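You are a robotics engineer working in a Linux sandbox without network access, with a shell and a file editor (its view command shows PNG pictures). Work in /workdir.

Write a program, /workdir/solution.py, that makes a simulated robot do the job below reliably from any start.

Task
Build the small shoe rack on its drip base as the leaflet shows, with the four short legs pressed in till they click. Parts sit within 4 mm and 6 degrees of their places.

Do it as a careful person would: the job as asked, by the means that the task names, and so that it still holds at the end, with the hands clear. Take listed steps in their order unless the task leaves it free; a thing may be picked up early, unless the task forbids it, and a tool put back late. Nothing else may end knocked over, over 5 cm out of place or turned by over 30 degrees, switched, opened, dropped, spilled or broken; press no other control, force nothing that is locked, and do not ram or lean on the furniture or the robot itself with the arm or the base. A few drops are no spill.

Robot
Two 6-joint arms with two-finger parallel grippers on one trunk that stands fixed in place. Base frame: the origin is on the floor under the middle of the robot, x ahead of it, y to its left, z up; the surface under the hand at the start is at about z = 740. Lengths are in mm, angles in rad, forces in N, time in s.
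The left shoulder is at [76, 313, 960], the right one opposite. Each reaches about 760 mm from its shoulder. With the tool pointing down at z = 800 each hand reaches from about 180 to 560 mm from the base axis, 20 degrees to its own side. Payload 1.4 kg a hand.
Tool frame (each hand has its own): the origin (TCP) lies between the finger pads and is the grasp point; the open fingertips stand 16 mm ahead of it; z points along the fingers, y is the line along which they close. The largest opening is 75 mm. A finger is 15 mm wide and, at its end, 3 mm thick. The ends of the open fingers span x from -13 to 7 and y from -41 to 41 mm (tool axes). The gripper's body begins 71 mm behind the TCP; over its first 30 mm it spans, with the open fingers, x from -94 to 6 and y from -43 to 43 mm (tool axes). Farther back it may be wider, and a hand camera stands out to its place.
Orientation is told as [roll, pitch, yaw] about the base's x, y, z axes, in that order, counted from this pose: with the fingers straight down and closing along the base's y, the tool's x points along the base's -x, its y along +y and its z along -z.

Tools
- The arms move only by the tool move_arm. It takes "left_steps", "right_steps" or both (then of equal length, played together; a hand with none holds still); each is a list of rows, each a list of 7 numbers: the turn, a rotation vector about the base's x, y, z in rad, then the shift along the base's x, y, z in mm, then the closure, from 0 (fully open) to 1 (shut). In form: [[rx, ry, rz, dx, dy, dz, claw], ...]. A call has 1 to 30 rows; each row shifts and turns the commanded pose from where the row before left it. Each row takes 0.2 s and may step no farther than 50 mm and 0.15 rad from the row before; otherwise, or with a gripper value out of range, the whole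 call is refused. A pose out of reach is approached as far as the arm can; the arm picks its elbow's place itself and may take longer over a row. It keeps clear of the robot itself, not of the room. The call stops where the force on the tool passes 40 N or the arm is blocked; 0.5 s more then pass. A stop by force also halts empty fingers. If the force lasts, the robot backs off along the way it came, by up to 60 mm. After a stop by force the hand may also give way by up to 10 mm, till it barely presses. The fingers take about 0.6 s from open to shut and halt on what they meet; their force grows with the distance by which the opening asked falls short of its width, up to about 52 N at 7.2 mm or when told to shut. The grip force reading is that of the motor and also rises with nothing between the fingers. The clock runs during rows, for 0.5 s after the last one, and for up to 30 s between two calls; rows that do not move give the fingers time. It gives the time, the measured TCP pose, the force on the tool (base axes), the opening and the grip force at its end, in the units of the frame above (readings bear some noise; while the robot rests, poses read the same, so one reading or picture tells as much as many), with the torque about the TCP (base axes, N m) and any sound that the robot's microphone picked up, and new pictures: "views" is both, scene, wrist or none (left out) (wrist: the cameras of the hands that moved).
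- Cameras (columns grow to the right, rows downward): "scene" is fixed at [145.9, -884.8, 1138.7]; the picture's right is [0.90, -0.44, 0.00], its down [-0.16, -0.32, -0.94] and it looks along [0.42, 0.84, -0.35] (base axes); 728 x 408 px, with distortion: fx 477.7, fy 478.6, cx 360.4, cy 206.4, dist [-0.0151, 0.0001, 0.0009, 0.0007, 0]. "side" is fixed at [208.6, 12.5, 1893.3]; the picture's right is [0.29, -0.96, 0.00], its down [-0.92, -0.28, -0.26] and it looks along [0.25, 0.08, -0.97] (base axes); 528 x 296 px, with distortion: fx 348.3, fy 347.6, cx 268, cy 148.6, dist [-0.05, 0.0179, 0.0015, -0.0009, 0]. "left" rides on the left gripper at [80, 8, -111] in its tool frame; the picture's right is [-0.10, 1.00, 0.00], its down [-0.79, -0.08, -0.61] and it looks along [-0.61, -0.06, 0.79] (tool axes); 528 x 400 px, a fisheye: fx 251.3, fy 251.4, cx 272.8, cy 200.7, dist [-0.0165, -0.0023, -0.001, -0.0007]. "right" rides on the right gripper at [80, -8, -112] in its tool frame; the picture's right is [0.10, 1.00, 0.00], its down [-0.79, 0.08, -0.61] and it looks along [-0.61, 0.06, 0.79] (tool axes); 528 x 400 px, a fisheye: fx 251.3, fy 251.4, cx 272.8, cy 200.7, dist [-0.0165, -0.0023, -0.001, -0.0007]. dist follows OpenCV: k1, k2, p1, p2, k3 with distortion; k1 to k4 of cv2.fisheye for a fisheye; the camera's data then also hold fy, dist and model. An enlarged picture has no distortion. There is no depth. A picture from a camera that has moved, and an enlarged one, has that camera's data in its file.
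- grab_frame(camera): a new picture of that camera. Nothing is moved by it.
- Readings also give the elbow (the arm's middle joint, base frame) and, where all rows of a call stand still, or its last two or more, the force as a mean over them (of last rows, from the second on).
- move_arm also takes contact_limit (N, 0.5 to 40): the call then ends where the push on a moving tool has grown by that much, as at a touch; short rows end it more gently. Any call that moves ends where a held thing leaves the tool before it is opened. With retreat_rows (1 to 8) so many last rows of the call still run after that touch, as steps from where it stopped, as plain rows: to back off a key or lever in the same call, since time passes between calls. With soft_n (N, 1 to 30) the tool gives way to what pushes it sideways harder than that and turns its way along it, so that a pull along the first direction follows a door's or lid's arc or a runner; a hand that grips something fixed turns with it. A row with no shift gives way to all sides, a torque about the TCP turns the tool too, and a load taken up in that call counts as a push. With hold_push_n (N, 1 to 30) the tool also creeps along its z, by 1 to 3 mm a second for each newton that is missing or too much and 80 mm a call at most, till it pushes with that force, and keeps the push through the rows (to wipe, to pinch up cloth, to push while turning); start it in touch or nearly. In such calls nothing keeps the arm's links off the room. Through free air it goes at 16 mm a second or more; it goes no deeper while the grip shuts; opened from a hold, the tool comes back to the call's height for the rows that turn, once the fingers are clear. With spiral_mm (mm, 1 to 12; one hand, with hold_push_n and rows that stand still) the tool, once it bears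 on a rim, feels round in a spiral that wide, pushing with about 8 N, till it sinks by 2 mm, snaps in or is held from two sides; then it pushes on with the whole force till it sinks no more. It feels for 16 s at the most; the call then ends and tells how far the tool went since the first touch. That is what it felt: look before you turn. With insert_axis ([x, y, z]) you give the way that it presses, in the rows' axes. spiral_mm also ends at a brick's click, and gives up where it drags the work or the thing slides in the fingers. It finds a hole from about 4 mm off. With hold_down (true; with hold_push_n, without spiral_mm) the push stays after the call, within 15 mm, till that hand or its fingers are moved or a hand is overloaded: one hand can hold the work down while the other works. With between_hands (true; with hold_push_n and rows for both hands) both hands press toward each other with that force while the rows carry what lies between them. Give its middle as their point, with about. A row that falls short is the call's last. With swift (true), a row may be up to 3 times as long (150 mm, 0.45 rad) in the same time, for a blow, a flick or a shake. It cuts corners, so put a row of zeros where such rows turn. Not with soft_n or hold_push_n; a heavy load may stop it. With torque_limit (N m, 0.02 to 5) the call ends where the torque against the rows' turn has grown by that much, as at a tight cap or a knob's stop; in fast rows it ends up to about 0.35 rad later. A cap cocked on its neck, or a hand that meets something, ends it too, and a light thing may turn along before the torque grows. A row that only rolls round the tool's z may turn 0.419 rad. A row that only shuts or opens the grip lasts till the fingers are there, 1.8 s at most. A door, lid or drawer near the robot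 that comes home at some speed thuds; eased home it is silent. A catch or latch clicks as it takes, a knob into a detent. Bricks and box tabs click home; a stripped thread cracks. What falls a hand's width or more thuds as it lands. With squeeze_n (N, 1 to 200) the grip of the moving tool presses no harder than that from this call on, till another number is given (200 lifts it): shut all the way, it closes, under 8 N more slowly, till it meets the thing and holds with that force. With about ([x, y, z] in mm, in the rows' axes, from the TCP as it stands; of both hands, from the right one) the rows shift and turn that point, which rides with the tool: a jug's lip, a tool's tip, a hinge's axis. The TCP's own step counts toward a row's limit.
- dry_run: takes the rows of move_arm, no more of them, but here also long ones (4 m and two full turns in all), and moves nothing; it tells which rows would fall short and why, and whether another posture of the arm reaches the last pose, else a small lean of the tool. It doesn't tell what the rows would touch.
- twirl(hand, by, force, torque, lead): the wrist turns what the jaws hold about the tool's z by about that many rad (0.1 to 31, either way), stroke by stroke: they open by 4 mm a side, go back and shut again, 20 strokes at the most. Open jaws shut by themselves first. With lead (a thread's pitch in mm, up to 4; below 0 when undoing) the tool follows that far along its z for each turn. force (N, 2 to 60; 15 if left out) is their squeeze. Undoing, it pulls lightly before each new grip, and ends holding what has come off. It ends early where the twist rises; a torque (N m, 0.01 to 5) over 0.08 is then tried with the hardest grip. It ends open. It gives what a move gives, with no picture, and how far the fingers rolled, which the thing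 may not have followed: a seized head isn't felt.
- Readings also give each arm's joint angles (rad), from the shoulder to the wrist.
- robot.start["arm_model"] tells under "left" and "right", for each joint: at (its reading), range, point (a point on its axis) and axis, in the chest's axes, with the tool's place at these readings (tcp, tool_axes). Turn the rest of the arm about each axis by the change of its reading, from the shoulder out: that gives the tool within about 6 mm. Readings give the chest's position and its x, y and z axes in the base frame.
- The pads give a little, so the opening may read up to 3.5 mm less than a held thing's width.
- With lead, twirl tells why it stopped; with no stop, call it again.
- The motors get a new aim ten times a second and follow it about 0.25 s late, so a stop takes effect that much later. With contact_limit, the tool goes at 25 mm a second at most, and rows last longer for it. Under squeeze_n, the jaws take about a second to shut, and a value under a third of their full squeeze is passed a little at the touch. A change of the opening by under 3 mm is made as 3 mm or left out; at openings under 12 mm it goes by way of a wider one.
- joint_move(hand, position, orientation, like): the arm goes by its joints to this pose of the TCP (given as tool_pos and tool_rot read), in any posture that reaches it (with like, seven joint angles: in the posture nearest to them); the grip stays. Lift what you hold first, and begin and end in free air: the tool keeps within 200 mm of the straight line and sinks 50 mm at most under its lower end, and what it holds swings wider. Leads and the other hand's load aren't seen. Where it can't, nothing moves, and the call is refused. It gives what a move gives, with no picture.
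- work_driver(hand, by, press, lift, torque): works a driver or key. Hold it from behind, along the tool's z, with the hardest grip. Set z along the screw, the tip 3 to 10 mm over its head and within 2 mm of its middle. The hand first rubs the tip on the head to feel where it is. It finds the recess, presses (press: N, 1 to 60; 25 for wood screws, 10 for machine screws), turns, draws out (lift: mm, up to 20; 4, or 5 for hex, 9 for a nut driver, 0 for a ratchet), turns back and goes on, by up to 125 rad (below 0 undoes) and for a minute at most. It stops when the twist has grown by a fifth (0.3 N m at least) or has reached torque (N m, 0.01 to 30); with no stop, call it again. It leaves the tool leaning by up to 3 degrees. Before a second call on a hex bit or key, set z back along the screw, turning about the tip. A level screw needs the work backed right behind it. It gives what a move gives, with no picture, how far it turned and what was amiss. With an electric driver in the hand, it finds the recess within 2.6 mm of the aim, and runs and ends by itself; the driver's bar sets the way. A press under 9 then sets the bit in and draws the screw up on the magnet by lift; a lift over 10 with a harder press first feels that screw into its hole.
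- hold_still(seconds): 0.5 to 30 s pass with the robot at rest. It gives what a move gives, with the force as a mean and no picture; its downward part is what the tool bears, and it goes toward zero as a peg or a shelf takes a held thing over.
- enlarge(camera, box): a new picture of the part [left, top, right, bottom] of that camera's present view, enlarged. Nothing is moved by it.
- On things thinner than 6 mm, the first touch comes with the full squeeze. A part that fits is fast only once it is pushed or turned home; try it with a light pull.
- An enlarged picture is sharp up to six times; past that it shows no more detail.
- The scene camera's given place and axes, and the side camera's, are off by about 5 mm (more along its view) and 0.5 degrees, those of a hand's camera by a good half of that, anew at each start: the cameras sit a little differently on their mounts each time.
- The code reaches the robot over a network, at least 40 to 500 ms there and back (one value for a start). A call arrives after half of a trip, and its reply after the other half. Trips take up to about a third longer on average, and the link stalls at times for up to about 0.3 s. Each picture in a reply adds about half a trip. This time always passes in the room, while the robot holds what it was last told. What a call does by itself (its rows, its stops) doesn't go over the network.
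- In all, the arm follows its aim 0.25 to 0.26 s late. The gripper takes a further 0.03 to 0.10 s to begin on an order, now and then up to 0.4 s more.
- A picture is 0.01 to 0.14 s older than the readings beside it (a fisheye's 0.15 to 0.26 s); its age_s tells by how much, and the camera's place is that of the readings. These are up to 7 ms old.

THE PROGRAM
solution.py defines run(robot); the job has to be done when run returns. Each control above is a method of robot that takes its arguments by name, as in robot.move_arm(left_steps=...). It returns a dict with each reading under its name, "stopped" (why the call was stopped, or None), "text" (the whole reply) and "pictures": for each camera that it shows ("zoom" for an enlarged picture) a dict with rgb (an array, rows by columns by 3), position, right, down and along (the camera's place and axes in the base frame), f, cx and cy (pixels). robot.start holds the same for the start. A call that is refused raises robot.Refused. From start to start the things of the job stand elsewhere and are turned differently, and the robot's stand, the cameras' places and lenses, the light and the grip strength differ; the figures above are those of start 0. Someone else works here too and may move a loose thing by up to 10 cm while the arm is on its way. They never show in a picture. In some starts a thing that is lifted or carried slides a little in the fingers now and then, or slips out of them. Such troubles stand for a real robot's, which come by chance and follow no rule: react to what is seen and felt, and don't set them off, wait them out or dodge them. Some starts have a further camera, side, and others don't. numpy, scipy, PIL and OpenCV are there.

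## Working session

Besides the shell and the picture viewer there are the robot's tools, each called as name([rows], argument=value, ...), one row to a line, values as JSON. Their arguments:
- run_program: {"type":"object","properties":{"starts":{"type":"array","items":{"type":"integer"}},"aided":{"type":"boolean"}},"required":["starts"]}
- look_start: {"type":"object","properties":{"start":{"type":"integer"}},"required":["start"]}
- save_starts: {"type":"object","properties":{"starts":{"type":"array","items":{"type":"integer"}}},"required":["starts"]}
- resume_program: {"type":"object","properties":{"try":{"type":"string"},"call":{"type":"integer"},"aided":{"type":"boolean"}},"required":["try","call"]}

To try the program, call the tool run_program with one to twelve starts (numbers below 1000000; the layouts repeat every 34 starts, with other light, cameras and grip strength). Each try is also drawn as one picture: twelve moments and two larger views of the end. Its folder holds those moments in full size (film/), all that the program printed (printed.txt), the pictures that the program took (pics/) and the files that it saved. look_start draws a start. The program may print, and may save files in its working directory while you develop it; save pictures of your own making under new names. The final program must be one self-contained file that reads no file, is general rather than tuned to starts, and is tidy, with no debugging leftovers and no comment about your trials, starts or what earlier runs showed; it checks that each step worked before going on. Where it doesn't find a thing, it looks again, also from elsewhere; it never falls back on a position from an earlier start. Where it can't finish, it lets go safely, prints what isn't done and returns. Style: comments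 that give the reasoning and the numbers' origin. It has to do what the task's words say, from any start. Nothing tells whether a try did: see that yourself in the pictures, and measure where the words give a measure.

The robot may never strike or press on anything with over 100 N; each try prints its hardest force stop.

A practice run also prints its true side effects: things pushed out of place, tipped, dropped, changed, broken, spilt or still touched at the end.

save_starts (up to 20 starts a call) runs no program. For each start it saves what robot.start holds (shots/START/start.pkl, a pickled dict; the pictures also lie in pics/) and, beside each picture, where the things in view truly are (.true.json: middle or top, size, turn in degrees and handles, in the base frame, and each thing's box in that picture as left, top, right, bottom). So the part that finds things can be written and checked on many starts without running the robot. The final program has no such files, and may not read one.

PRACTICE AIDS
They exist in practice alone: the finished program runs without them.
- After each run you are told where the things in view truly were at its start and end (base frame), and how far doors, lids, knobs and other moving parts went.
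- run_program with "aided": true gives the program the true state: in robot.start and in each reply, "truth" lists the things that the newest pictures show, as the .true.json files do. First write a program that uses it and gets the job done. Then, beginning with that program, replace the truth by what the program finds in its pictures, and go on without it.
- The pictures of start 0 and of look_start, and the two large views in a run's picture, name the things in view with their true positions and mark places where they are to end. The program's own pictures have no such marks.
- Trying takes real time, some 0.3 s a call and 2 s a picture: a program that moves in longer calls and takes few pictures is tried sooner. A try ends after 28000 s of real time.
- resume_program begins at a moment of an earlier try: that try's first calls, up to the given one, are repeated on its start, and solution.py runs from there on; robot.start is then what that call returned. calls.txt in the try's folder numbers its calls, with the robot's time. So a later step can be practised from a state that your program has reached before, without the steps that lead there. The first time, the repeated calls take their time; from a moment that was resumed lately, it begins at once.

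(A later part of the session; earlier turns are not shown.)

```bash
cd /workdir && cat src/a_geom.py src/b_shapes.py
```

```text
import itertools
import cv2
import numpy as np
from scipy.sparse.csgraph import dijkstra
from scipy.spatial.distance import cdist
from scipy.spatial.transform import Rotation

# ------------------------------------------------------------------------------------------------
# Poses: 4 x 4 matrices, in mm and rad. A twist is a small change: [shift, turn] in a thing's axes.
# ------------------------------------------------------------------------------------------------
DEG = np.pi / 180
EX, EY, EZ = np.eye(3)
DOWN = np.diag([-1.0, 1.0, -1.0])  # the tool's axes with the fingers straight down
TABLE = 740.0                      # height of the table top, from the robot's description


def rot_x(a):
    return np.array([[1, 0, 0], [0, np.cos(a), -np.sin(a)], [0, np.sin(a), np.cos(a)]])


def rot_y(a):
    return np.array([[np.cos(a), 0, np.sin(a)], [0, 1, 0], [-np.sin(a), 0, np.cos(a)]])


def rot_z(a):
    return np.array([[np.cos(a), -np.sin(a), 0], [np.sin(a), np.cos(a), 0], [0, 0, 1]])


def turn(vector):
    return Rotation.from_rotvec(np.array(vector, float)).as_matrix()


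def turn_vector(R):
    return Rotation.from_matrix(R).as_rotvec()


def pose(R=None, p=None):
    T = np.eye(4)
    if R is not None:
        T[:3, :3] = R
    if p is not None:
        T[:3, 3] = p
    return T


def shift(x, y, z):
    return pose(p=[x, y, z])


def on_table(x, y, yaw):
    return pose(rot_z(yaw), [x, y, TABLE])


def inv(T):
    return pose(T[:3, :3].T, -T[:3, :3].T @ T[:3, 3])


def apply(T, points):
    return np.asarray(points, float) @ T[:3, :3].T + T[:3, 3]


def twist(v):
    return pose(turn(v[3:]), v[:3])


def untwist(T):
    return np.r_[T[:3, 3], turn_vector(T[:3, :3])]


def moved(T, v):
    """Poses shifted by v[:3] and turned by v[3:] about their own origins, both in the robot's axes."""
    T = T.copy()
    T[..., :3, :3] = turn(v[..., 3:]) @ T[..., :3, :3]
    T[..., :3, 3] += v[..., :3]
    return T


def way(A, B):
    """The v for which moved(A, v) is B."""
    return np.r_[B[:3, 3] - A[:3, 3], turn_vector(B[:3, :3] @ A[:3, :3].T)]


def raised(T, height):
    return shift(0, 0, height) @ T


def norm(v):
    return np.linalg.norm(v, axis=-1)


def unit(v):
    v = np.asarray(v, float)
    return v / (norm(v)[..., None] + 1e-12)


def yaw_of(T):
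    return np.arctan2(T[1, 0], T[0, 0])


def wrap(a, period=2 * np.pi):
    return (a + period / 2) % period - period / 2


def spread(x, y, z, rx, ry, rz):
    """Standard deviations of a twist, given in mm and degrees. A zero holds that part fixed."""
    return np.array([x, y, z, rx * DEG, ry * DEG, rz * DEG])


def aim(yaw, tilt, roll=0.0):
    """Tool axes: the fingers lean by tilt toward the heading yaw, and by roll across it."""
    return rot_z(yaw) @ rot_y(-tilt) @ rot_x(roll) @ DOWN


# ------------------------------------------------------------------------------------------------
# The arm. Link lengths and ranges are those of robot.start["arm_model"]. Joint order here: yaw,
# shoulder, elbow, wrist pitch, wrist yaw, roll, with the same signs on both arms.
# ------------------------------------------------------------------------------------------------
SIDE = {"left": 1, "right": -1}
UPPER_ARM, FOREARM, FOREARM_RISE = 264.0, np.hypot(245, 60), np.arctan2(60, 245)
JOINT_AXES = 2, 1, 1, 1, 0, 2
JOINT_LOW = np.array([-2.58, -1.536, FOREARM_RISE + 0.25, -1.536, -1.536, -2.059])  # elbow kept bent
JOINT_HIGH = np.array([2.58, 2.059, 3.054, 1.536, 1.536, 2.059])


def arm_foot(side):
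    return np.array([60.0, 300.0 * SIDE[side], 960.0])


def arm_frames(q, side):
    """Frames of the six joints and, last, of the tool, for one set of joint angles or a stack."""
    places = arm_foot(side), [20, 0, 0], [0, 0, UPPER_ARM], [245, 0, 60], [0, 0, -74], [0, 0, 0]
    angles, links = q - np.array([0, 0, 1, 1, 0, 0]) * np.pi / 2, []
    for k, (place, axis) in enumerate(zip(places, JOINT_AXES)):
        link, i, j = np.tile(shift(*place), angles.shape[:-1] + (1, 1)), (axis + 1) % 3, (axis + 2) % 3
        link[..., i, i] = link[..., j, j] = np.cos(angles[..., k])
        link[..., j, i], link[..., i, j] = np.sin(angles[..., k]), -np.sin(angles[..., k])
        links.append(link)
    return list(itertools.accumulate(links + [pose(DOWN, [-44, 0, -166.3])], np.matmul))


def jacobian(frames):
    """The tool's shift and turn (rows) for one rad of each joint (columns)."""
    axes = np.stack([F[..., :3, k] for F, k in zip(frames, JOINT_AXES)], -1)
    levers = np.stack([frames[-1][..., :3, 3] - F[..., :3, 3] for F in frames[:6]], -1)
    return np.concatenate([np.cross(axes, levers, axis=-2), axes], -2)


def forward(q, side):
    return arm_frames(q, side)[-1]


def inverse(T, side):
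    """Joint angles for one tool pose or a stack of them. Out of reach, the elbow comes out straight."""
    x, z = T[..., :3, 0], T[..., :3, 2]
    wrist = T[..., :3, 3] - 166.3 * z - 44 * x - arm_foot(side)
    yaw = np.arctan2(wrist[..., 1], wrist[..., 0])
    c, s = np.cos(yaw), np.sin(yaw)
    z_out, z_across = c * z[..., 0] + s * z[..., 1], c * z[..., 1] - s * z[..., 0]
    x_out, x_across = c * x[..., 0] + s * x[..., 1], c * x[..., 1] - s * x[..., 0]
    wrist_yaw = np.arcsin(np.clip(z_across, -1, 1))
    pitch = np.arctan2(-z_out, -z[..., 2])
    cp, sp = np.cos(pitch), np.sin(pitch)
    roll = np.arctan2(-np.cos(wrist_yaw) * x_across - np.sin(wrist_yaw) * (sp * x_out + cp * x[..., 2]),
                      sp * x[..., 2] - cp * x_out)
    out, up = np.hypot(wrist[..., 0], wrist[..., 1]) - 20 + 74 * sp, wrist[..., 2] + 74 * cp
    bend = np.arccos(np.clip((out**2 + up**2 - UPPER_ARM**2 - FOREARM**2) / (2 * UPPER_ARM * FOREARM), -1, 1))
    shoulder = np.arctan2(out, up) - np.arctan2(FOREARM * np.sin(bend), UPPER_ARM + FOREARM * np.cos(bend))
    elbow = bend + FOREARM_RISE
    return np.stack([yaw, shoulder, elbow, pitch + np.pi - shoulder - elbow, wrist_yaw, roll], -1)


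def read_pose(reply, side):
    roll, pitch, yaw = reply[side + "_tool_rot"]
    return pose(rot_z(yaw) @ rot_y(pitch) @ rot_x(roll) @ DOWN, reply[side + "_tool_pos"])


# ------------------------------------------------------------------------------------------------
# Shapes. Overall sizes are the parts' stated ones; the details were measured in enlarged pictures.
# ------------------------------------------------------------------------------------------------
SOCKET_X, SOCKET_Y = 155.0, 70.0   # sockets of the base, from its middle; bars and handles span 2 x 70
BOSS_TOP = 28.0
LEG, POST, PEG_R = 60.0, 130.0, 6.0
BAR_HEIGHT, POCKET_FLOOR, POCKET_PITCH = 44.0, 24.0, 40.0
ROD, ROD_R, ROD_PITCH = 317.0, 5.0, 38.0
HOOP_TOP, HOOP_R, HOOP_BEND, HOOP_PEG = 67.0, 7.3, 20.0, 24.0
HOLDER_TOP, HOLDER_FLOOR = 22.0, 6.0
HOLDER_ROWS = {"leg": -90.0, "post": 90.0, "handle": (-35.0, 30.0)}


class Shape:
    """A thing as sample points on its edges (to fit pictures) and as solids (to hide and to hit).

    A sample holds: place, direction of the edge, radius (0 for a sharp edge; else the place lies on
    the axis of a tube and the sign picks one of its two outlines), length in mm, weight.
    """

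    def __init__(self):
        self.edges, self.tubes, self.boxes = np.zeros((0, 9)), np.zeros((0, 7)), np.zeros((0, 2, 3))

    def _add(self, places, directions, radius, length, weight):
        n = len(places)
        rows = np.c_[places, np.broadcast_to(directions, (n, 3)), np.tile([radius, length, weight], (n, 1))]
        self.edges = np.r_[self.edges, rows]

    def line(self, a, b, n, weight=1.0, radius=0.0):
        a, b = np.array(a, float), np.array(b, float)
        self._add(a + np.outer((np.arange(n) + 0.5) / n, b - a), unit(b - a), radius, norm(b - a) / n, weight)

    def ring(self, middle, radius, n, weight=1.0, axes=(EX, EY)):
        t = np.arange(n) * 2 * np.pi / n
        self._add(np.array(middle) + radius * np.c_[np.cos(t), np.sin(t)] @ axes,
                  np.c_[-np.sin(t), np.cos(t)] @ axes, 0, 2 * np.pi * radius / n, weight)

    def tube(self, a, b, radius, n, weight=1.0, short=0.0):
        """The solid ends `short` before b, so that it doesn't hide the mouth of a socket there."""
        for sign in (1, -1):
            self.line(a, b, n, weight, sign * radius)
        self.tubes = np.r_[self.tubes, [np.r_[a, b - short * unit(np.subtract(b, a)), radius]]]

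    def box(self, a, b):
        self.boxes = np.r_[self.boxes, [[np.minimum(a, b), np.maximum(a, b)]]]

    def finish(self, balls=()):
        """Adds the bounds, and balls (x, y, z, radius) that stand for the thing while it is carried."""
        ends = self.tubes[:, :6].reshape(-1, 2, 3)
        pad = self.tubes[:, None, 6:] * np.sqrt(1 - unit(ends[:, 1:] - ends[:, :1]) ** 2)
        corners = np.r_[ends - pad, ends + pad, self.boxes].reshape(-1, 3)
        self.low, self.high = corners.min(0), corners.max(0)
        self.balls = np.array([np.r_[a + (b - a) * along / norm(b - a), r] for (a, b), r in zip(ends, self.tubes[:, 6])
                               for along in np.linspace(min(r, norm(b - a) / 2), max(norm(b - a) - r, norm(b - a) / 2),
                                                        1 + int(norm(b - a) / 12))] + list(balls))
        return self

    def outline(self, eye):
        """The samples' places as seen from eye: a tube's outline depends on the line of sight."""
        place, along, radius = self.edges[:, :3], self.edges[:, 3:6], self.edges[:, 6:7]
        out = eye - place
        out -= along * (out * along).sum(1, keepdims=True)
        sine = np.minimum(abs(radius) / (norm(out)[:, None] + 1e-9), 1)
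        out = unit(out)
        return place + abs(radius) * sine * out + radius * np.sqrt(1 - sine**2) * np.cross(along, out)

    def hides(self, eye, points, skin=0.3):
        """Which points lie behind the solids, shrunk by skin so that they don't hide their own edges."""
        hidden = np.zeros(len(points), bool)
        reach, rays = norm(points - eye) - 0.8, unit(points - eye) + 1e-9
        a, b = (self.low - eye) / rays, (self.high - eye) / rays
        near = np.maximum(np.minimum(a, b).max(1), 0) < np.minimum(np.maximum(a, b).min(1), reach)
        reach, rays = reach[near, None], rays[near]
        a, b = (self.boxes[:, 0] + skin - eye) / rays[:, None], (self.boxes[:, 1] - skin - eye) / rays[:, None]
        hit = (np.maximum(np.minimum(a, b).max(2), 0) < np.minimum(np.maximum(a, b).min(2), reach)).any(1)
        axis, start = self.tubes[:, 3:6] - self.tubes[:, :3], eye - self.tubes[:, :3]
        length, axis = norm(axis), unit(axis)
        height, slope = (start * axis).sum(1), rays @ axis.T
        A, B = 1 - slope**2 + 1e-9, rays @ start.T - height * slope
        root = B * B - A * ((start**2).sum(1) - height**2 - (self.tubes[:, 6] - skin) ** 2)
        root = np.sqrt(np.maximum(root, 0))
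        a, b = (skin - height) / slope, (length - skin - height) / slope
        enter, leave = np.maximum((-B - root) / A, np.minimum(a, b)), np.minimum((root - B) / A, np.maximum(a, b))
        hidden[near] = hit | (np.maximum(enter, 0) < np.minimum(leave, reach)).any(1)
        return hidden

    def distance(self, points):
        """Distance of each point from the solids; below zero inside."""
        q = np.maximum(self.boxes[:, 0] - points[:, None], points[:, None] - self.boxes[:, 1])
        to_boxes = norm(np.maximum(q, 0)) + np.minimum(q.max(2), 0)
        axis, start = self.tubes[:, 3:6] - self.tubes[:, :3], points[:, None] - self.tubes[:, :3]
        length, height = norm(axis), (start * unit(axis)).sum(2)
        out = np.sqrt(np.maximum((start**2).sum(2) - height**2, 0)) - self.tubes[:, 6]
        over = np.maximum(-height, height - length)
        to_tubes = np.hypot(np.maximum(out, 0), np.maximum(over, 0)) + np.minimum(np.maximum(out, over), 0)
        return np.c_[to_boxes, to_tubes].min(1)


def base_shape(rim=14.0, wall=5.0, floor=8.0, inset=0.4, boss=12.0, hole=6.3, cone=7.9, sink=1.2):
    """Origin under the middle, x along the long side."""
    s, X, Y = Shape(), 180 - inset, 95 - inset
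    s.box([-X, -Y, 0], [X, Y, floor])
    for k in (-1, 1):
        s.box([-X, k * Y, 0], [X, k * (Y - wall), rim - 1])
        s.box([k * X, -Y, 0], [k * (X - wall), Y, rim - 1])
        for d, z, weight in ((0, inset, 1), (0, rim, 1), (wall, rim, 0.3)):
            s.line([d - X, k * (Y - d), z], [X - d, k * (Y - d), z], 44, weight)
            s.line([k * (X - d), d - Y, z], [k * (X - d), Y - d, z], 26, weight)
        for y in (-SOCKET_Y, SOCKET_Y):
            x = k * SOCKET_X
            s.tube([x, y, floor], [x, y, BOSS_TOP], boss, 5, 0.6, short=3)
            s.ring([x, y, BOSS_TOP], boss, 20, 0.8)
            s.ring([x, y, BOSS_TOP], cone, 14, 0.3)
            s.ring([x, y, BOSS_TOP - sink], hole, 14)
    return s.finish()


def bar_shape(tube=11.0, half=11.0, end=62.0, under=12.3, teeth=36.5, wall_top=35.0, wall=-5.7, gap=5.4,
              hole=6.6, sink=2.8, cone=9.3):
    """Origin under the middle, y along the bar; the three pockets open toward +x."""
    s, floor = Shape(), POCKET_FLOOR
    for y in (-SOCKET_Y, SOCKET_Y):
        s.tube([0, y, 0], [0, y, BAR_HEIGHT], tube, 12, short=4)
        s.ring([0, y, 0], tube, 20)
        s.ring([0, y, BAR_HEIGHT], tube, 20)
        s.ring([0, y, BAR_HEIGHT], cone, 14, 0.2)
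        s.ring([0, y, BAR_HEIGHT - sink], hole, 14, 0.8)
    s.box([-half, -end, under], [half, end, floor])
    s.box([-half, -end, floor], [wall, end, wall_top])
    for x, z in ((half, under), (-half, under), (-half, wall_top)):
        s.line([x, -end, z], [x, end, z], 26)
    sides = [-end]
    for y in (-POCKET_PITCH, 0, POCKET_PITCH):
        sides += [y - gap, y + gap]
        for x, z in ((half, floor), (wall, wall_top)):
            s.line([x, y - gap, z], [x, y + gap, z], 3, 0.6)
        for k in (-gap, gap):
            s.line([half, y + k, floor], [half, y + k, teeth - 2], 3, 0.5)
            s.line([half, y + k, teeth - 2], [wall, y + k, teeth - 2], 4, 0.5)
    sides.append(end)
    for a, b in zip(sides[::2], sides[1::2]):  # the teeth between the pockets, with 2 mm chamfers
        s.box([wall, a, floor], [half, b, teeth - 2])
        s.box([wall, a + 2, floor], [half, b - 2, teeth])
        s.line([half, a + 2, teeth], [half, b - 2, teeth], 5)
    return s.finish([[0, y, floor, 13] for y in np.linspace(-52, 52, 9)])


def peg_shape(length):
    """A leg or a post: origin at the lower end, z along it. Its ends have 1 mm chamfers."""
    s = Shape()
    s.tube([0, 0, 0.5], [0, 0, length - 0.5], PEG_R, int(length / 3))
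    for z in (0.5, length - 0.5):
        s.ring([0, 0, z], PEG_R - 0.1, 16)
    return s.finish()


def rod_shape():
    """Origin in the middle, y along it."""
    s = Shape()
    s.tube([0, -ROD / 2, 0], [0, ROD / 2, 0], ROD_R, 50)
    for k in (-1, 1):
        s.ring([0, k * (ROD / 2 - 0.4), 0], ROD_R - 0.1, 12, axes=(EX, EZ))
    return s.finish()


def handle_shape():
    """Origin midway between the lower ends of its two pegs, y along the grip."""
    s, t = Shape(), np.linspace(0, np.pi / 2, 7)
    for k in (-1, 1):
        y = k * SOCKET_Y
        s.tube([0, y, 0.5], [0, y, HOOP_PEG], PEG_R, 8)
        s.ring([0, y, 0.5], PEG_R - 0.1, 14)
        s.ring([0, y, HOOP_PEG], HOOP_R, 10, 0.3)
        s.tube([0, y, HOOP_PEG], [0, y, HOOP_TOP - HOOP_BEND], HOOP_R, 7)
        bend = np.c_[0 * t, y - k * HOOP_BEND * (1 - np.cos(t)), HOOP_TOP - HOOP_BEND * (1 - np.sin(t))]
        for a, b in zip(bend, bend[1:]):
            s.tube(a, b, HOOP_R, 1)
    s.tube([0, HOOP_BEND - SOCKET_Y, HOOP_TOP], [0, SOCKET_Y - HOOP_BEND, HOOP_TOP], HOOP_R, 24)
    return s.finish()


def holder_shape(X=115.0, Y=95.0):
    """The wooden block with legs, handles and posts. Origin under the middle, +x toward the posts."""
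    s = Shape()
    s.box([-X, -Y, 0], [X, Y, HOLDER_TOP])
    for k in (-1, 1):
        for z, weight in ((0, 0.4), (HOLDER_TOP, 0.8)):
            s.line([-X, k * Y, z], [X, k * Y, z], 30, weight)
            s.line([k * X, -Y, z], [k * X, Y, z], 26, weight)
    return s.finish()


def block_shape(*boxes):
    """Room that the hands keep out of; it has no edges to fit."""
    s = Shape()
    for low, high in boxes:
        s.box(low, high)
    return s.finish()


# One finger as cross-sections in the tool's axes: z, least x, most x, thickness from the pad outward.
FINGER = np.array([[16.5, -1.8, 5.2, 3.45], [0, -17.5, 5.5, 6.2], [-11, -24.1, 6, 7.7], [-20, -29.7, 6, 11.35],
                   [-40, -43.4, 6, 19.7], [-55, -68, 6, 25.5], [-63, -88, 6, 28]])
# The camera in the tool's axes, as the start's pictures report it.
MOUNT = {"left": pose(turn([-0.4965, -0.5477, 1.6016]), [80.0, 7.8, -111.8]),
         "right": pose(turn([-0.5336, -0.4839, 1.4154]), [80.0, -7.8, -111.8])}


def finger_sections(z):
    return [np.interp(-z, -FINGER[:, 0], FINGER[:, k]) for k in (1, 2, 3)]


class HandShape(Shape):
    """The gripper at a given opening, in the tool's axes. Its edges are the fingers' outlines."""

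    def __init__(self, opening, table=FINGER):
        super().__init__()
        self.half = opening / 2
        for k in (-1, 1):
            z, back, front, thick = table[:5].T
            outer, inner = np.c_[front, k * (self.half + thick), z], np.c_[back, k * self.half + 0 * z, z]
            for chain in (outer, inner):
                for a, b in zip(chain, chain[1:]):
                    self.line(a, b, int(norm(b - a) / 2))
            self.line(outer[0], outer[0] * [1, 0, 1] + [0, k * self.half, 0], 4, 3)

    def hides(self, eye, points, skin=1.5):
        """Rays are tried against the cross-sections, grown by skin, and against the body behind them."""
        z = np.r_[np.arange(17.5, -62, -3.5), -64, -72, -82, -94, -104]
        back, front, thick = finger_sections(z)
        share = (z - eye[2]) / (points[:, 2:] - eye[2] + 1e-9)
        x, y = eye[0] + share * (points[:, :1] - eye[0]), abs(eye[1] + share * (points[:, 1:2] - eye[1]))
        finger = (x > back - skin) & (y > self.half - skin) & (y < self.half + thick + skin)
        body = (z < -63) & (x > -96) & (y < max(self.half + 30, 48))
        return ((finger | body) & (x < front + skin) & (share > 0) & (share < 1)).any(1)



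def hand_balls(opening):
    """The fingers, the gripper's body, the camera on its stick and the wrist as balls: x, y, z, radius."""
    balls = []
    for z in (13.5, 8, 2, -5, -13, -22, -33, -45, -56):
        back, front, thick = finger_sections(z)
        r = max(thick / 2, 3.0)
        for x in np.linspace(back + r, front - r, 2 if z > 0 else 3):
            balls += [[x, k * (opening + thick) / 2, z, r] for k in (-1, 1)]
    balls += [[-78, k * (opening / 2 + 14), -60, 13] for k in (-1, 1)]
    balls += [[x, y, -80, 19] for x in (-78, -44, -10) for y in (-32, 0, 32)]
    balls += [[x, 0, -122, 8] for x in (10, 30, 50, 66)] + [[87, k * 5, -120, 18] for k in (-1, 1)]
    return np.array(balls + [[-44, 0, -115, 38], [-44, 0, -166, 62]], float)


SHAPES = {"base": base_shape(), "bar": bar_shape(), "leg": peg_shape(LEG), "post": peg_shape(POST),
          "rod": rod_shape(), "handle": handle_shape(), "holder": holder_shape(),
          # the rods' rest: two notched cross-bars on a spine, with y along the rods
          "rest": block_shape(([-116, 98, 0], [116, 122, 19]), ([-116, -122, 0], [116, -98, 19]),
                              ([-12, -110, 0], [12, 110, 8])),
          # the leaflet leans back behind the holder; this is in the holder's axes
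          "leaflet": block_shape(([160, -110, 0], [300, 200, 100]), ([190, -110, 0], [300, 200, 260]))}
WIDTH = {"base": 24.0, "bar": 22.0, "leg": 12.0, "post": 12.0, "rod": 10.0, "handle": 14.6}  # where they are gripped
```

```bash
cd /workdir && cat src/c_vision.py
```

```text
# ------------------------------------------------------------------------------------------------
# Seeing: the shapes' edges are fitted to the pictures' edges.
# ------------------------------------------------------------------------------------------------
class Body:
    """A thing with a pose in its parent's axes (in the robot's, with no parent).

    Fits move `rel`, held toward `home` by the standard deviations in `sigma`.
    """

    def __init__(self, kind, shape=None, parent=None, rel=None, sigma=None):
        self.kind, self.shape = kind, shape
        self.put(parent, np.eye(4) if rel is None else rel, np.zeros(6) if sigma is None else sigma)

    def put(self, parent, rel, sigma):
        self.parent, self.rel, self.home, self.sigma = parent, rel.copy(), rel.copy(), sigma

    @property
    def pose(self):
        return self.rel if self.parent is None else self.parent.pose @ self.rel

    def chain(self):
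        return [self] + ([] if self.parent is None else self.parent.chain())


class View:
    """One picture, and the body that stands for its camera."""
    NOISE = 1.2   # grey levels per pixel: weaker slopes are grain
    CLEAR = 4.0   # a slope of this size counts as half a sure edge

    def __init__(self, picture, eye):
        self.lens, self.eye = picture, eye
        self.image = cv2.GaussianBlur(picture["rgb"].astype(np.float32), (0, 0), 0.7)
        self.model = picture.get("model")
        self.focal = np.array([picture["f"], picture.get("fy", picture["f"])])
        self.middle = np.array([picture["cx"], picture["cy"]])
        self.size = np.array(self.image.shape[1::-1])
        self.maps = {}

    def pixels(self, c):
        """Pixel places of points given in the camera's axes."""
        if self.model == "fisheye":
            off = np.hypot(c[..., 0], c[..., 1]) + 1e-9
            angle = np.arctan2(off, c[..., 2])
            flat = c[..., :2] * (angle * np.polyval(np.r_[self.lens["dist"][::-1], 1], angle**2) / off)[..., None]
        else:
            flat = c[..., :2] / np.maximum(c[..., 2:], 1e-3)
        return flat * self.focal + self.middle

    def rays(self, pixels):
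        flat = (pixels - self.middle) / self.focal
        if self.model != "fisheye":
            return unit(np.c_[flat, np.ones(len(flat))])
        angle = bent = norm(flat) + 1e-9
        for _ in range(5):
            angle = bent / np.polyval(np.r_[self.lens["dist"][::-1], 1], angle**2)
        return np.c_[flat * (np.sin(angle) / bent)[:, None], np.cos(angle)]

    def shows(self, c, pixels, border=3):
        inside = ((pixels > border) & (pixels < self.size - 1 - border)).all(-1) & (c[..., 2] > 10)
        if self.model == "fisheye":  # outside about 1.03 focal lengths the picture is black
            inside &= norm((pixels - self.middle) / self.focal) < 1.02
        return inside

    def edges_across(self, pixels, normals, reach):
        """Offsets (px) and sureness of the three clearest edges along each normal."""
        steps = np.arange(-reach - 2, reach + 3)[None, :, None]
        line = pixels[:, None] + steps * normals[:, None]
        along = (normals[:, ::-1] * [-1, 1])[:, None]
        colour = np.mean([cv2.remap(self.image, (line + k * along).astype(np.float32), None, cv2.INTER_LINEAR,
                                    borderMode=cv2.BORDER_REPLICATE) for k in (-2, -1, 0, 1, 2)], 0)
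        slope = norm(colour[:, 2:] - colour[:, :-2]) / 2
        a, b, c = slope[:, :-2], slope[:, 1:-1], slope[:, 2:]
        peak = np.where((b >= a) & (b > c), np.maximum(b - self.NOISE, 0), 0)
        offset = np.arange(-reach, reach + 1) + 0.5 * (a - c) / np.minimum(a - 2 * b + c, -1e-6)
        best = np.argsort(-peak, 1)[:, :3]
        peak = np.take_along_axis(peak, best, 1)
        return np.take_along_axis(offset, best, 1) * (peak > 0), peak / (peak + self.CLEAR)

    def edge_score(self, pixels, normals, blur):
        """How much of an edge across these normals lies within about `blur` px of these places."""
        if blur not in self.maps:
            gx, gy = (cv2.Sobel(self.image, -1, *d, scale=1 / 8) for d in ((1, 0), (0, 1)))
            xx, xy, yy = (gx * gx).sum(2), (gx * gy).sum(2), (gy * gy).sum(2)
            way, slope = 0.5 * np.arctan2(2 * xy, xx - yy), np.maximum(np.sqrt(xx + yy) - self.NOISE, 0)
            sure = slope / (slope + 2 * self.CLEAR)
            disc = cv2.getStructuringElement(cv2.MORPH_ELLIPSE, (2 * (blur // 2) + 1,) * 2)
            self.maps[blur] = np.array([cv2.GaussianBlur(cv2.dilate(
                sure * np.maximum(np.cos(2 * (way - k * np.pi / 8)), 0) ** 4, disc), (0, 0), blur / 2)
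                for k in range(8)], np.float32)
        way = np.round(np.arctan2(normals[..., 1], normals[..., 0]) * 8 / np.pi).astype(int) % 8
        at = np.clip(pixels + 0.5, 0, self.size - 1).astype(int)
        return self.maps[blur][way, at[..., 1], at[..., 0]]


class Samples:
    """The edge samples of some bodies that a view should show, with all hidden ones left out."""

    def __init__(self, view, bodies, others):
        self.view, self.bodies = view, bodies
        eye, parts = view.eye.pose, []
        for body in bodies:
            T = body.pose
            place = body.shape.outline(apply(inv(T), eye[:3, 3]))
            parts.append(np.c_[apply(T, place), body.shape.edges[:, 3:6] @ T[:3, :3].T, place,
                               body.shape.edges[:, 7:], np.full(len(place), len(parts))])
        rows = np.concatenate(parts)
        c = apply(inv(eye), rows[:, :3])
        rows = rows[view.shows(c, view.pixels(c))]
        for body in others:
            back = inv(body.pose)
            hidden = body.shape.hides(apply(back, eye[:3, 3]), apply(back, rows[:, :3]))
            if body.kind == "hand" and body in bodies:
                hidden &= rows[:, 11] != bodies.index(body)
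            rows = rows[~hidden]
        c = apply(inv(eye), rows[:, :3])
        self.local, self.owner, self.pixels = rows[:, 6:9], rows[:, 11].astype(int), view.pixels(c)
        along = (view.pixels(c + 0.05 * rows[:, 3:6] @ eye[:3, :3]) - self.pixels) / 0.05
        self.normals = unit(along)[:, ::-1] * [-1, 1]
        # Samples closer together than 5 px see the same piece of edge and share its weight.
        self.weight = rows[:, 10] * np.minimum(norm(along) * rows[:, 9] / 5, 1)

    def motion(self, free):
        """Pixel places now, and their change with the twists of the free bodies (n x 2 x 6 each)."""
        world = np.zeros((len(self.local), 3))
        for k, body in enumerate(self.bodies):
            world[self.owner == k] = apply(body.pose, self.local[self.owner == k])
        eye = self.view.eye.pose
        c = apply(inv(eye), world)
        pixels = self.view.pixels(c)
        by_shift = np.stack([self.view.pixels(c + 0.01 * row) - pixels for row in eye[:3, :3]], 2) / 0.01
        blocks = []
        for body in free:
            T = body.pose
            rides = np.array([body in b.chain() for b in self.bodies], float)[self.owner]
            sign = (rides - (body in self.view.eye.chain()))[:, None, None]
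            by_turn = np.cross((world - T[:3, 3])[:, None], by_shift)
            blocks.append(sign * np.concatenate([by_shift @ T[:3, :3], by_turn @ T[:3, :3]], 2) * body.sigma)
        return pixels, np.concatenate(blocks, 2)


def strain(free):
    """How far the bodies lie from their homes, in standard deviations."""
    return np.concatenate([untwist(inv(b.home) @ b.rel) / np.where(b.sigma > 0, b.sigma, np.inf) for b in free])


def nudge(free, step):
    for body, part in zip(free, step.reshape(-1, 6)):
        body.rel = body.rel @ twist(part * body.sigma)


def refine(sets, free, reach, widths):
    """Gauss-Newton steps that draw each sample to the edges near it, with a shrinking catch width (px).

    Returns the information matrix of the free twists, in units of their standard deviations.
    """
    found = []
    for s in sets:
        pixels = s.motion(free)[0]
        found.append((pixels, *s.view.edges_across(pixels, s.normals, reach)))
    for width in widths:
        H, g = np.eye(6 * len(free)), -strain(free)
        for s, (start, offset, sure) in zip(sets, found):
            pixels, J = s.motion(free)
            J = (J * s.normals[:, :, None]).sum(1)
            miss = offset - ((pixels - start) * s.normals).sum(1)[:, None]
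            pull = sure * np.exp(-0.5 * (miss / width) ** 2)
            total = pull.sum(1) + 0.05
            weight = s.weight * pull.max(1) / max(width, 1.0) ** 2
            H += J.T @ (J * weight[:, None])
            g += J.T @ (weight * (pull * miss).sum(1) / total)
        nudge(free, np.linalg.solve(H, g))
    return H


def agreement(sets, within=1.0):
    """For each body: the weight of its samples that lie on an edge, and the weight of all of them."""
    result = {}
    for s in sets:
        offset, sure = s.view.edges_across(s.motion(s.bodies[:1])[0], s.normals, 2)
        hit = (np.minimum(3 * sure, 1) * np.exp(-0.5 * (offset / within) ** 2)).max(1) * s.weight
        for k, body in enumerate(s.bodies):
            result[body] = result.get(body, 0) + np.array([hit[s.owner == k].sum(), s.weight[s.owner == k].sum()])
    return result


def search(samples, free, tries=3, blur=3, limit=3.0):
    """Starting points for a fit: the best places on a grid over the three ways in which the free
    bodies, within `limit` standard deviations, move the samples the most."""
    pixels, J = samples.motion(free)
    keep = np.argsort(-samples.weight * np.random.default_rng(0).random(len(pixels)))[:350]
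    pixels, J, normals, weight = pixels[keep], J[keep], samples.normals[keep], samples.weight[keep]
    across = (J * normals[:, :, None]).sum(1) * np.sqrt(weight / weight.sum())[:, None]
    size, ways = np.linalg.svd(across, full_matrices=False)[1:]
    counts = np.minimum(np.ceil(limit * size[:3] / (0.6 * blur)), [20, 16, 6]).astype(int)
    grid = np.array(list(itertools.product(*(np.linspace(-limit, limit, 2 * n + 1) * (n > 0) for n in counts))))
    grid = grid[norm(grid) <= limit * 1.1]
    moves = (J @ ways[:3].T).astype(np.float32)
    score = np.concatenate([
        samples.view.edge_score(pixels + np.einsum("nij,gj->gni", moves, part), normals, blur) @ weight
        for part in np.array_split(grid, 1 + len(grid) // 1000)])
    score *= np.exp(-0.015 * (grid**2).sum(1))
    starts = []
    for _ in range(min(tries, len(grid))):
        best = grid[score.argmax()]
        starts.append(best @ ways[:3])
        score[norm((grid - best) * size[:3]) < 1.5 * blur] = -1
    return starts


def locate(views, bodies, others, free, tries=3, blur=3):
    """Moves the free bodies so that the edges of `bodies` fit the views; `others` may hide them."""
    def sets():
        return [s for s in (Samples(view, bodies, others) for view in views) if len(s.weight) > 5]

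    first = sets()
    if not first:
        return {}, np.eye(6 * len(free))
    if tries:
        begin, results = [b.rel for b in free], []
        for start in search(max(first, key=lambda s: s.weight.sum()), free, tries, blur):
            nudge(free, start)
            refine(first, free, 2 * blur + 1, (blur, 0.8 * blur, 0.6 * blur, 0.4 * blur, 1.0))
            merit = sum(hit for hit, _ in agreement(first).values()) - 0.5 * (strain(free) ** 2).sum()
            results.append((merit, [b.rel for b in free]))
            for body, rel in zip(free, begin):
                body.rel = rel
        for body, rel in zip(free, max(results, key=lambda r: r[0])[1]):
            body.rel = rel
    refine(sets(), free, 6, (2.5, 2.0, 1.5, 1.2))
    last = sets()
    information = refine(last, free, 3, (1.2, 1.0, 0.8, 0.8))
    return agreement(last), information
```

```bash
cd /workdir && cat src/d_arm.py
```

```text
# ------------------------------------------------------------------------------------------------
# Moving: the readings are off by some mm and degrees, and the joints are soft and have friction.
# ------------------------------------------------------------------------------------------------
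class Trouble(Exception):
    """A step didn't go as it was meant to."""


class Calibration:
    """Learns from each look where the tool truly is for given joint readings (a Gaussian process).

    The error is the sum of offsets in the joints, in the room's axes and in the tool's axes, of a
    part that changes smoothly with the posture, and of a small one that holds only near here and now.
    """
    JOINTS = np.array([0.7, 0.7, 0.7, 2, 2, 2]) * DEG
    ROOM, TOOL = spread(4, 4, 4, 2, 2, 2), spread(2, 2, 2, 1, 1, 1)
    SMOOTH, LOCAL = spread(1.5, 1.5, 1.5, 0.4, 0.4, 0.4), spread(0.8, 0.8, 0.8, 0.2, 0.2, 0.2)
    KEEP = 60  # looks

    def __init__(self, side):
        self.side, self.looks = side, []
        self.solve()

    def features(self, frames):
        R = frames[-1][..., :3, :3]
        tool = np.block([[R, 0 * R], [0 * R, R]])
        room = np.broadcast_to(np.diag(self.ROOM), tool.shape)
        return np.concatenate([jacobian(frames) * self.JOINTS, room, tool * self.TOOL], -1)

    def likeness(self, q, age):
        """Covariance of the smooth and the local part between these postures and the looks'."""
        apart, ages = cdist(q, self.q, "sqeuclidean"), np.arange(len(self.q))[::-1]
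        return (np.exp(-apart / 1.0)[..., None] * self.SMOOTH**2
                + np.exp(-apart / 0.1 - abs(np.reshape(age, (-1, 1)) - ages) / 4)[..., None] * self.LOCAL**2)

    def covariance(self, q, age):
        blocks = np.einsum("abi,ij->aibj", self.likeness(q, age), np.eye(6)).reshape(6 * len(q), 6 * len(self.q))
        return blocks + self.features(arm_frames(q, self.side)).reshape(-1, 18) @ self.F.T

    def solve(self):
        n = len(self.looks)
        self.q = np.array([look[0] for look in self.looks]).reshape(n, 6)
        self.F = self.features(arm_frames(self.q, self.side)).reshape(-1, 18)
        K = self.covariance(self.q, np.arange(n)[::-1])
        for k, look in enumerate(self.looks):
            K[6 * k:6 * k + 6, 6 * k:6 * k + 6] += look[2]
        self.inverse = np.linalg.inv(K)
        self.weights = self.inverse @ np.ravel([look[1] for look in self.looks])

    def add(self, q, true, covariance):
        """A look: the tool's true pose, and its covariance as a twist in the tool's axes."""
        axes = np.kron(np.eye(2), true[:3, :3])
        noise = axes @ covariance @ axes.T + np.diag(spread(0.2, 0.2, 0.2, 0.06, 0.06, 0.06) ** 2)
        self.looks = self.looks[1 - self.KEEP:] + [(q, way(forward(q, self.side), true), noise)]
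        self.solve()

    def error(self, q, frames):
        near = (self.likeness(q.reshape(-1, 6), 0) * self.weights.reshape(-1, 6)).sum(1)
        return self.features(frames) @ (self.F.T @ self.weights) + near.reshape(q.shape)

    def true(self, q):
        frames = arm_frames(q, self.side)
        return moved(frames[-1], self.error(q, frames))

    def joints(self, T, rounds=4):
        """The readings at which the tool truly has these poses."""
        q = inverse(T, self.side)
        for _ in range(rounds):
            q = inverse(moved(T, -self.error(q, arm_frames(q, self.side))), self.side)
        return q

    def doubt(self, q):
        """Standard deviations of the tool's true pose, as a twist in its own axes."""
        frames = arm_frames(q, self.side)
        F, k = self.features(frames), self.covariance(q[None], 0)
        C = F @ F.T + np.diag(self.SMOOTH**2 + self.LOCAL**2) - k @ self.inverse @ k.T
        axes = np.kron(np.eye(2), frames[-1][:3, :3])
        return np.sqrt(np.diag(axes.T @ C @ axes))


class Arm:
    """One arm with its hand and camera. Poses given to it and taken from it are true ones."""
    # From hysteresis loops and from presses on the table: the part of a command that friction
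    # swallows (rad), and the joints' stiffness (N mm per rad).
    FRICTION = np.array([4, 13, 8.5, 7, 7.5, 7]) / 1000
    STIFFNESS = np.array([80, 80, 80, 40, 10, 10]) * 1000.0
    # Swings of the command, in units of FRICTION, that die away and leave each joint amid its play.
    SHAKE = np.outer([1.7, 1.7, -1.45, -1.45, 1.2, 1.2, -1, -1, 0.8, 0.8, -0.6, -0.6, 0], [1, 1, -1, 1, 1, 1])

    def __init__(self, robot, side):
        self.robot, self.side, self.calibration = robot, side, Calibration(side)
        self.hand = Body("hand")
        self.eye = Body("eye", None, self.hand, MOUNT[side], spread(1.6, 1.6, 3.5, 0.3, 0.3, 0.3))
        self.grip = Body("grip", None, self.hand)  # how the held part has shifted between the pads
        self.held, self.opening = None, 75.0
        self.take_in(robot.start)
        self.command, self.bias, self.play = forward(self.q, side), np.zeros(6), np.zeros(6)

    def take_in(self, reply):
        self.reply, self.q = reply, inverse(read_pose(reply, self.side), self.side)
        self.width = reply[self.side + "_grip_width"]
        self.hand.shape = HandShape(self.width)
        self.hand.put(None, self.calibration.true(self.q), self.calibration.doubt(self.q))

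    @property
    def pose(self):
        return self.hand.rel

    def balls(self, q, opening=None):
        """The forearm, the hand and what it holds as balls, for a stack of joint angles."""
        tool = hand_balls(self.width if opening is None else opening)
        if self.held is not None and self.held.kind != "base":
            part = self.held.shape.balls
            tool = np.r_[tool, np.c_[apply(self.grip.rel @ self.held.rel, part[:, :3]), part[:, 3]]]
        forearm = np.array([[0, 0, 0, 50], [80, 0, 60, 40], [160, 0, 60, 40], [245, 0, 60, 50]], float)
        return np.concatenate([placed(self.calibration.true(q), tool), placed(arm_frames(q, self.side)[2], forearm)], 1)

    def send(self, angles):
        """Plays these commanded joint angles, one a row; rows that would be too long are split."""
        rows = []
        for T in forward(np.array(angles), self.side):
            step = way(self.command, T)
            n = int(max(norm(step[:3]) / 49, norm(step[3:]) / 0.145)) + 1
            rows += [[*(step[3:] / n).tolist(), *(step[:3] / n).tolist(), 1 - self.opening / 75.5]] * n
            self.command = T
        self.heard = ""
        while rows:
            rows, now = rows[30:], rows[:30]
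            self.take_in(self.robot.move_arm(**{self.side + "_steps": now}))
            self.heard += self.reply["text"]
            if self.reply["stopped"]:
                self.command, self.bias, self.play = forward(self.q, self.side), np.zeros(6), np.zeros(6)
                raise Trouble(f"the {self.side} arm was stopped: {self.reply['stopped']}")

    def lead(self, q, force):
        """The command's lead over q that makes the tool push with this force."""
        return jacobian(arm_frames(q, self.side))[:3].T @ np.array(force, float) / self.STIFFNESS

    def follow(self, path, force=(0, 0, 0), learn=0.6, rest=1):
        """Goes through these joint angles. Each joint's command leads by its friction, in the way that
        it moves; what is still missing at the end goes into the bias, by the share `learn`."""
        angles, before = [], self.q
        for q in path:
            self.play = np.clip(self.play + (q - before) / 0.0015, -1, 1)
            angles.append(q + self.bias + self.play * self.FRICTION + self.lead(q, force))
            before = q
        self.send(angles + angles[-1:] * rest)
        self.bias += learn * abs(self.play) * np.clip(path[-1] - self.q, -0.03, 0.03)

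    def line(self, T, step=8.0, **how):
        """Moves the tool straight to T, by `step` mm a row."""
        v = way(self.pose, T)
        n = int(max(norm(v[:3]), 200 * norm(v[3:])) / step) + 1
        shares = np.arange(1, n + 1)[:, None] / n
        self.follow(self.calibration.joints(moved(np.tile(self.pose, (n, 1, 1)), shares * v)), **how)

    def shake(self, T, force=(0, 0, 0), learn=1.0, size=1.0):
        q = self.calibration.joints(T)
        self.send(q + self.bias + self.lead(q, force) + size * self.SHAKE * self.FRICTION)
        self.play = np.zeros(6)
        self.bias += learn * np.clip(q - self.q, -0.03, 0.03)

    def miss(self, T, points):
        """How far (level, upright) these points of the tool's axes are from where T would have them."""
        off = apply(T, points) - apply(self.pose, points)
        return norm(off[:, :2]).max(), abs(off[:, 2]).max()

    def settle(self, T, points=((0, 0, 0),), within=0.8, tries=3):
        """Comes to rest at T in free air."""
        for _ in range(tries):
            level, upright = self.miss(T, points)
            if level < within and upright < 3 * within:
                break
            self.shake(T)

    def set_opening(self, opening):
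        self.opening = opening
        self.send([inverse(self.command, self.side)] * 4)

    def relax(self):
        """Takes away the push by commanding the place where the arm is."""
        self.play = np.zeros(6)
        start = inverse(self.command, self.side)
        self.send(np.linspace(start, self.q + self.bias, 4)[1:])


def placed(poses, balls):
    """Balls given in a thing's axes, in the robot's axes for each of a stack of its poses."""
    middles = balls[:, :3] @ poses[:, :3, :3].transpose(0, 2, 1) + poses[:, None, :3, 3]
    return np.concatenate([middles, np.broadcast_to(balls[:, 3:], middles.shape[:2] + (1,))], 2)
```

```bash
cd /workdir && cat src/e_plan.py
```

```text
# ------------------------------------------------------------------------------------------------
# Planning: which hand takes which part by which grip, and by which way it gets there.
# ------------------------------------------------------------------------------------------------
FAR = 30.0      # mm: gaps wider than this aren't told apart
MARGIN = 7.0    # mm between each open finger and the part


def clearance(balls, bodies, others=()):
    """For each set of balls in a stack, the least gap to the table, the bodies and other balls."""
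    points, radii = balls[..., :3], balls[..., 3]
    gaps = np.minimum(points[..., 2] - TABLE - radii, FAR)
    low, high = (points - radii[..., None]).min(1), (points + radii[..., None]).max(1)
    for body in bodies:
        T, shape = body.pose, body.shape
        middle, half = apply(T, (shape.low + shape.high) / 2), abs(T[:3, :3]) @ (shape.high - shape.low) / 2
        rows = np.flatnonzero(((low < middle + half + FAR) & (high > middle - half - FAR)).all(1))
        local = apply(inv(T), points[rows])
        i, j = np.nonzero(norm(np.maximum(np.maximum(shape.low - local, local - shape.high), 0)) - radii[rows] < FAR)
        for k in range(0, len(i), 20000):
            a, b = i[k:k + 20000], j[k:k + 20000]
            gaps[rows[a], b] = np.minimum(gaps[rows[a], b], shape.distance(local[a, b]) - radii[rows[a], b])
    if len(others):
        reach = others[:, 3:] + FAR
        for k in np.flatnonzero(((low < (others[:, :3] + reach).max(0)) & (high > (others[:, :3] - reach).min(0))).all(1)):
            gaps[k] = np.minimum(gaps[k], (cdist(points[k], others[:, :3]) - others[:, 3]).min(1) - radii[k])
    return gaps.min(1)


def posture_cost(q):
    """Grows as joints near their ends, where there is no room left to correct or to push."""
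    room = np.minimum(q - JOINT_LOW, JOINT_HIGH - q)
    cost = (0.12 / (np.maximum(room, 0) + 0.05)) ** 2
    return np.where(room.min(-1) > 0.04, cost.sum(-1) + 0.3 * q[..., 4] ** 2 + 0.05 * q[..., 5] ** 2, np.inf)


def gap_cost(gap):
    """A gap of 3 mm is about what the hand may be off by after a look."""
    return np.where(gap > 3, (4 / np.maximum(gap - 1, 1)) ** 2, np.inf)


def make_grips(kind):
    """The tool's poses in a part's axes, and how little each is liked.

    The fingers close across the part and lean along it. A lean of 20 to 40 degrees lays the longest
    line of the part on the pads, and lets the camera see the part's end.
    """
    grips = []
    for lean in range(-60, 81, 10):
        liking = ((lean - 30) / 45) ** 2
        if kind in ("leg", "post"):
            length, depths = (LEG, (9, 18)) if kind == "leg" else (POST, (20, 36))
            grips += [(pose(aim(0, lean * DEG), [0, 0, length - s]), liking + 0.5 * (s < 12)) for s in depths]
        elif kind == "rod" and -20 <= lean <= 60:
            grips += [(pose(aim(90 * DEG, lean * DEG), [0, y, 0]) @ shift(0, 0, -3), liking + (y / 40) ** 2)
                      for y in (-45, -20, 0)]
        elif kind == "bar" and -30 <= lean <= 60:
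            grips += [(pose(aim(k * 90 * DEG, lean * DEG), [0, k * y, 27]), liking + (y / 40) ** 2)
                      for y in (-40, -20, 0, 20) for k in (-1, 1)]
        elif kind == "handle" and -20 <= lean <= 60:
            grips += [(pose(rot_y(side * DEG) @ aim(90 * DEG, lean * DEG), [0, y, HOOP_TOP]),
                       liking + (y / 45) ** 2 + (side / 60) ** 2) for y in (-35, 0, 35) for side in range(-60, 61, 15)]
        elif kind == "base" and 0 <= lean <= 60:  # a boss, by the fingertips, which stay above the rim
            grips += [(pose(aim(yaw * DEG, lean * DEG), [SOCKET_X, y, 26]) @ shift(0, 0, -9), liking)
                      for y in (-SOCKET_Y, SOCKET_Y) for yaw in range(0, 360, 20)]
    return np.array([g for g, _ in grips]), np.array([liking for _, liking in grips])


def make_twins(kind):
    """The changes of a part's axes that leave it looking the same."""
    spins = np.arange(24) * 15 * DEG
    if kind in ("leg", "post"):
        flip = pose(rot_x(np.pi), [0, 0, LEG if kind == "leg" else POST])
        return np.array([end @ pose(rot_z(a)) for end in (np.eye(4), flip) for a in spins])
    if kind == "rod":
        return np.array([pose(rot_z(end) @ rot_y(a)) for end in (0, np.pi) for a in spins])
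    return np.array([pose(rot_z(end)) for end in ((0,) if kind == "bar" else (0, np.pi))])


GRIPS = {kind: make_grips(kind) for kind in WIDTH}
TWINS = {kind: make_twins(kind) for kind in WIDTH}
LIFT = {"base": 0, "bar": 36, "leg": 34, "post": 34, "rod": 26, "handle": 34}  # out of a socket, and 12 mm more


def reach_table(arm, kind, place, grips, bodies=None):
    """For each grip, the cost of holding a part at `place` and of lifting it from there, and the twin of
    `place` that gives it. Without bodies, only the joints count."""
    tools = (place @ TWINS[kind])[:, None] @ grips
    cost = np.full(tools.shape[:2], np.inf)
    q = inverse(tools, arm.side)
    near = (tools[..., 2, 2] < 0.3) & (np.minimum(q - JOINT_LOW, JOINT_HIGH - q)[..., [0, 1, 3, 4, 5]].min(-1) > -0.25)
    if near.any():
        cost[near] = sum(posture_cost(arm.calibration.joints(raised(tools[near], z), 2)) for z in (0, LIFT[kind])) / 2
    good = np.isfinite(cost)
    if bodies is not None and good.any():
        balls = placed(tools[good], hand_balls(WIDTH[kind] + 2 * MARGIN))
        cost[good] += gap_cost(np.minimum(clearance(balls, bodies), clearance(balls + [0, 0, 20, 0], bodies)))
    return cost.min(0), place @ TWINS[kind][cost.argmin(0)]


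def crowding(kind):
    """For each grip, a cost for taking up the half of the part that the other hand needs in a handover."""
    balls = placed(GRIPS[kind][0], hand_balls(WIDTH[kind]))
    along = balls[..., 1] if kind in ("handle", "rod", "bar") else SHAPES[kind].high[2] / 2 - balls[..., 2]
    return np.maximum((along + balls[..., 3]).max(1) + 6, 0) / 10


def meeting_poses(side):
    """Tool poses in the free room before the chest, where both hands reach with ease."""
    return np.array([pose(aim(-SIDE[side] * yaw * DEG, tilt * DEG) @ rot_z(roll * DEG), [x, y, z])
                     for x, y, z in ((330, 0, 960), (420, 0, 960), (330, 0, 1060), (420, 0, 1060))
                     for yaw in range(0, 91, 15) for tilt in range(15, 106, 15) for roll in range(-105, 106, 15)])


def plan_handover(giver, taker, kind, grip, wanted, bodies):
    """The giver holds a part by `grip`; `wanted` is what each grip would cost the taker afterward.
    Returns the cost, the giver's pose, and the part's twin and the grip for the taker."""
    grips, opening = GRIPS[kind][0], WIDTH[kind] + 2 * MARGIN
    choice = [k for k in np.argsort(wanted + crowding(kind))[:24] if np.isfinite(wanted[k])]
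    pairs = np.array(list(itertools.product(range(len(TWINS[kind])), choice)), int).reshape(-1, 2)
    relative = inv(grip) @ TWINS[kind][pairs[:, 0]] @ grips[pairs[:, 1]]
    balls = np.r_[hand_balls(WIDTH[kind]), hand_balls(opening)[:52]]
    cost = wanted[pairs[:, 1]]
    for width in (WIDTH[kind], opening):  # lifted by 2 m, the table doesn't count
        gap = clearance(placed(raised(relative, 2000), hand_balls(width)), [], balls + [0, 0, 2000, 0])
        cost = cost + gap_cost(gap - 3) / 2
    best = [k for k in np.argsort(cost)[:150] if np.isfinite(cost[k])]
    meetings = meeting_poses(giver.side)
    own = posture_cost(giver.calibration.joints(meetings, 2))
    meetings, own = meetings[own < 1.5], own[own < 1.5]
    total = own[:, None] + cost[best] + posture_cost(inverse(meetings[:, None] @ relative[best], taker.side))
    results = []
    for i, j in zip(*np.unravel_index(np.argsort(total, None)[:60], total.shape)):
        tools = meetings[i] @ relative[best[j]] @ np.array([np.eye(4), shift(0, 0, -45)])
        mine, theirs = giver.calibration.joints(meetings[i:i + 1]), taker.calibration.joints(tools)
        fixed, moving = giver.balls(mine, opening), taker.balls(theirs, opening)
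        room = min(clearance(fixed, bodies).min(), clearance(moving, bodies).min(),
                   clearance(moving[:, -6:], [], fixed[0]).min(), clearance(fixed[:, -6:], [], moving[0]).min())
        if room > 20:
            twin, k = pairs[best[j]]
            results.append((own[i] + cost[best[j]] + posture_cost(theirs).mean(), meetings[i], TWINS[kind][twin], grips[k]))
            if len(results) > 5:
                break
    return min(results, key=lambda r: r[0], default=(np.inf,))


def plan_route(arm, goal, bodies, other):
    """Corners (joint angles) of a free way from where the arm is to `goal`: the shortest through some
    poses above and behind both ends, checked leg by leg."""
    start, rng = arm.q, np.random.default_rng(0)
    ends = arm.calibration.true(np.array([start, goal]))
    poses = [moved(T, np.r_[up * EZ - back * unit((T[:3, 3] - arm_foot(arm.side)) * [1, 1, 0]), 0, 0, 0])
             for T in ends for up, back in ((25, 0), (60, 0), (110, 0), (25, 40), (70, 70), (150, 50), (200, 120))]
    poses += [T @ shift(0, 0, -back) for T in ends for back in (40, 100)]
    nodes = arm.calibration.joints(np.array(poses))
    share = rng.random((40, 1))
    between = start + share * (goal - start) + rng.normal([0, -0.3, -0.1, 0, 0, 0], [0.2, 0.25, 0.3, 0.4, 0.2, 0.3], (40, 6))
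    nodes = np.r_[[start, goal], np.clip(np.r_[nodes, between], JOINT_LOW + 0.03, JOINT_HIGH - 0.03)]
    fixed = other.balls(other.q[None])[0]

    def gaps(q):
        balls = arm.balls(q)
        # The robot's stand and the arms' feet lie behind x = 130.
        front = (balls[:, :-4, 0] - balls[:, :-4, 3]).min(1) - 130
        return np.minimum(clearance(balls, bodies, fixed), front)

    levers = np.array([500, 500, 400, 250, 200, 130])  # mm that the hand moves for one rad of each joint
    tight = gaps(nodes[:2])
    for wanted in (20, 11, 4):
        lengths, checked = cdist(nodes * levers, nodes * levers) + 40, set()
        for _ in range(150):
            before = dijkstra(lengths, indices=0, return_predecessors=True)[1]
            if before[1] < 0:
                break
            route = [1]
            while route[0]:
                route.insert(0, before[route[0]])
            for a, b in zip(route, route[1:]):
                if (a, b) not in checked:
                    q = np.linspace(nodes[a], nodes[b], 2 + int(lengths[a, b] / 14))
                    needed = np.minimum((tight - 1.5 + wanted / 130 * cdist(q * levers, nodes[:2] * levers)).min(1), wanted)
                    if (gaps(q) < needed).any():
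                        lengths[a, b] = lengths[b, a] = 0
                        break
                    checked.add((a, b))
            else:
                return nodes[route]
    raise Trouble(f"no free way for the {arm.side} arm")


def eased(arm, corners):
    """Rows along the corners that start and end each leg gently, so that no corner is cut."""
    path = []
    for a, b in zip(corners, corners[1:]):
        balls = arm.balls(np.linspace(a, b, 6))[..., :3]
        length, done = max(norm(np.diff(balls, axis=0)).max(1).sum(), 1e-3), 0.0
        while done < length:
            done += min(7 + 0.7 * done, 5 + 0.45 * (length - done), 45)
            path.append(a + (b - a) * min(done / length, 1))
    return path
```

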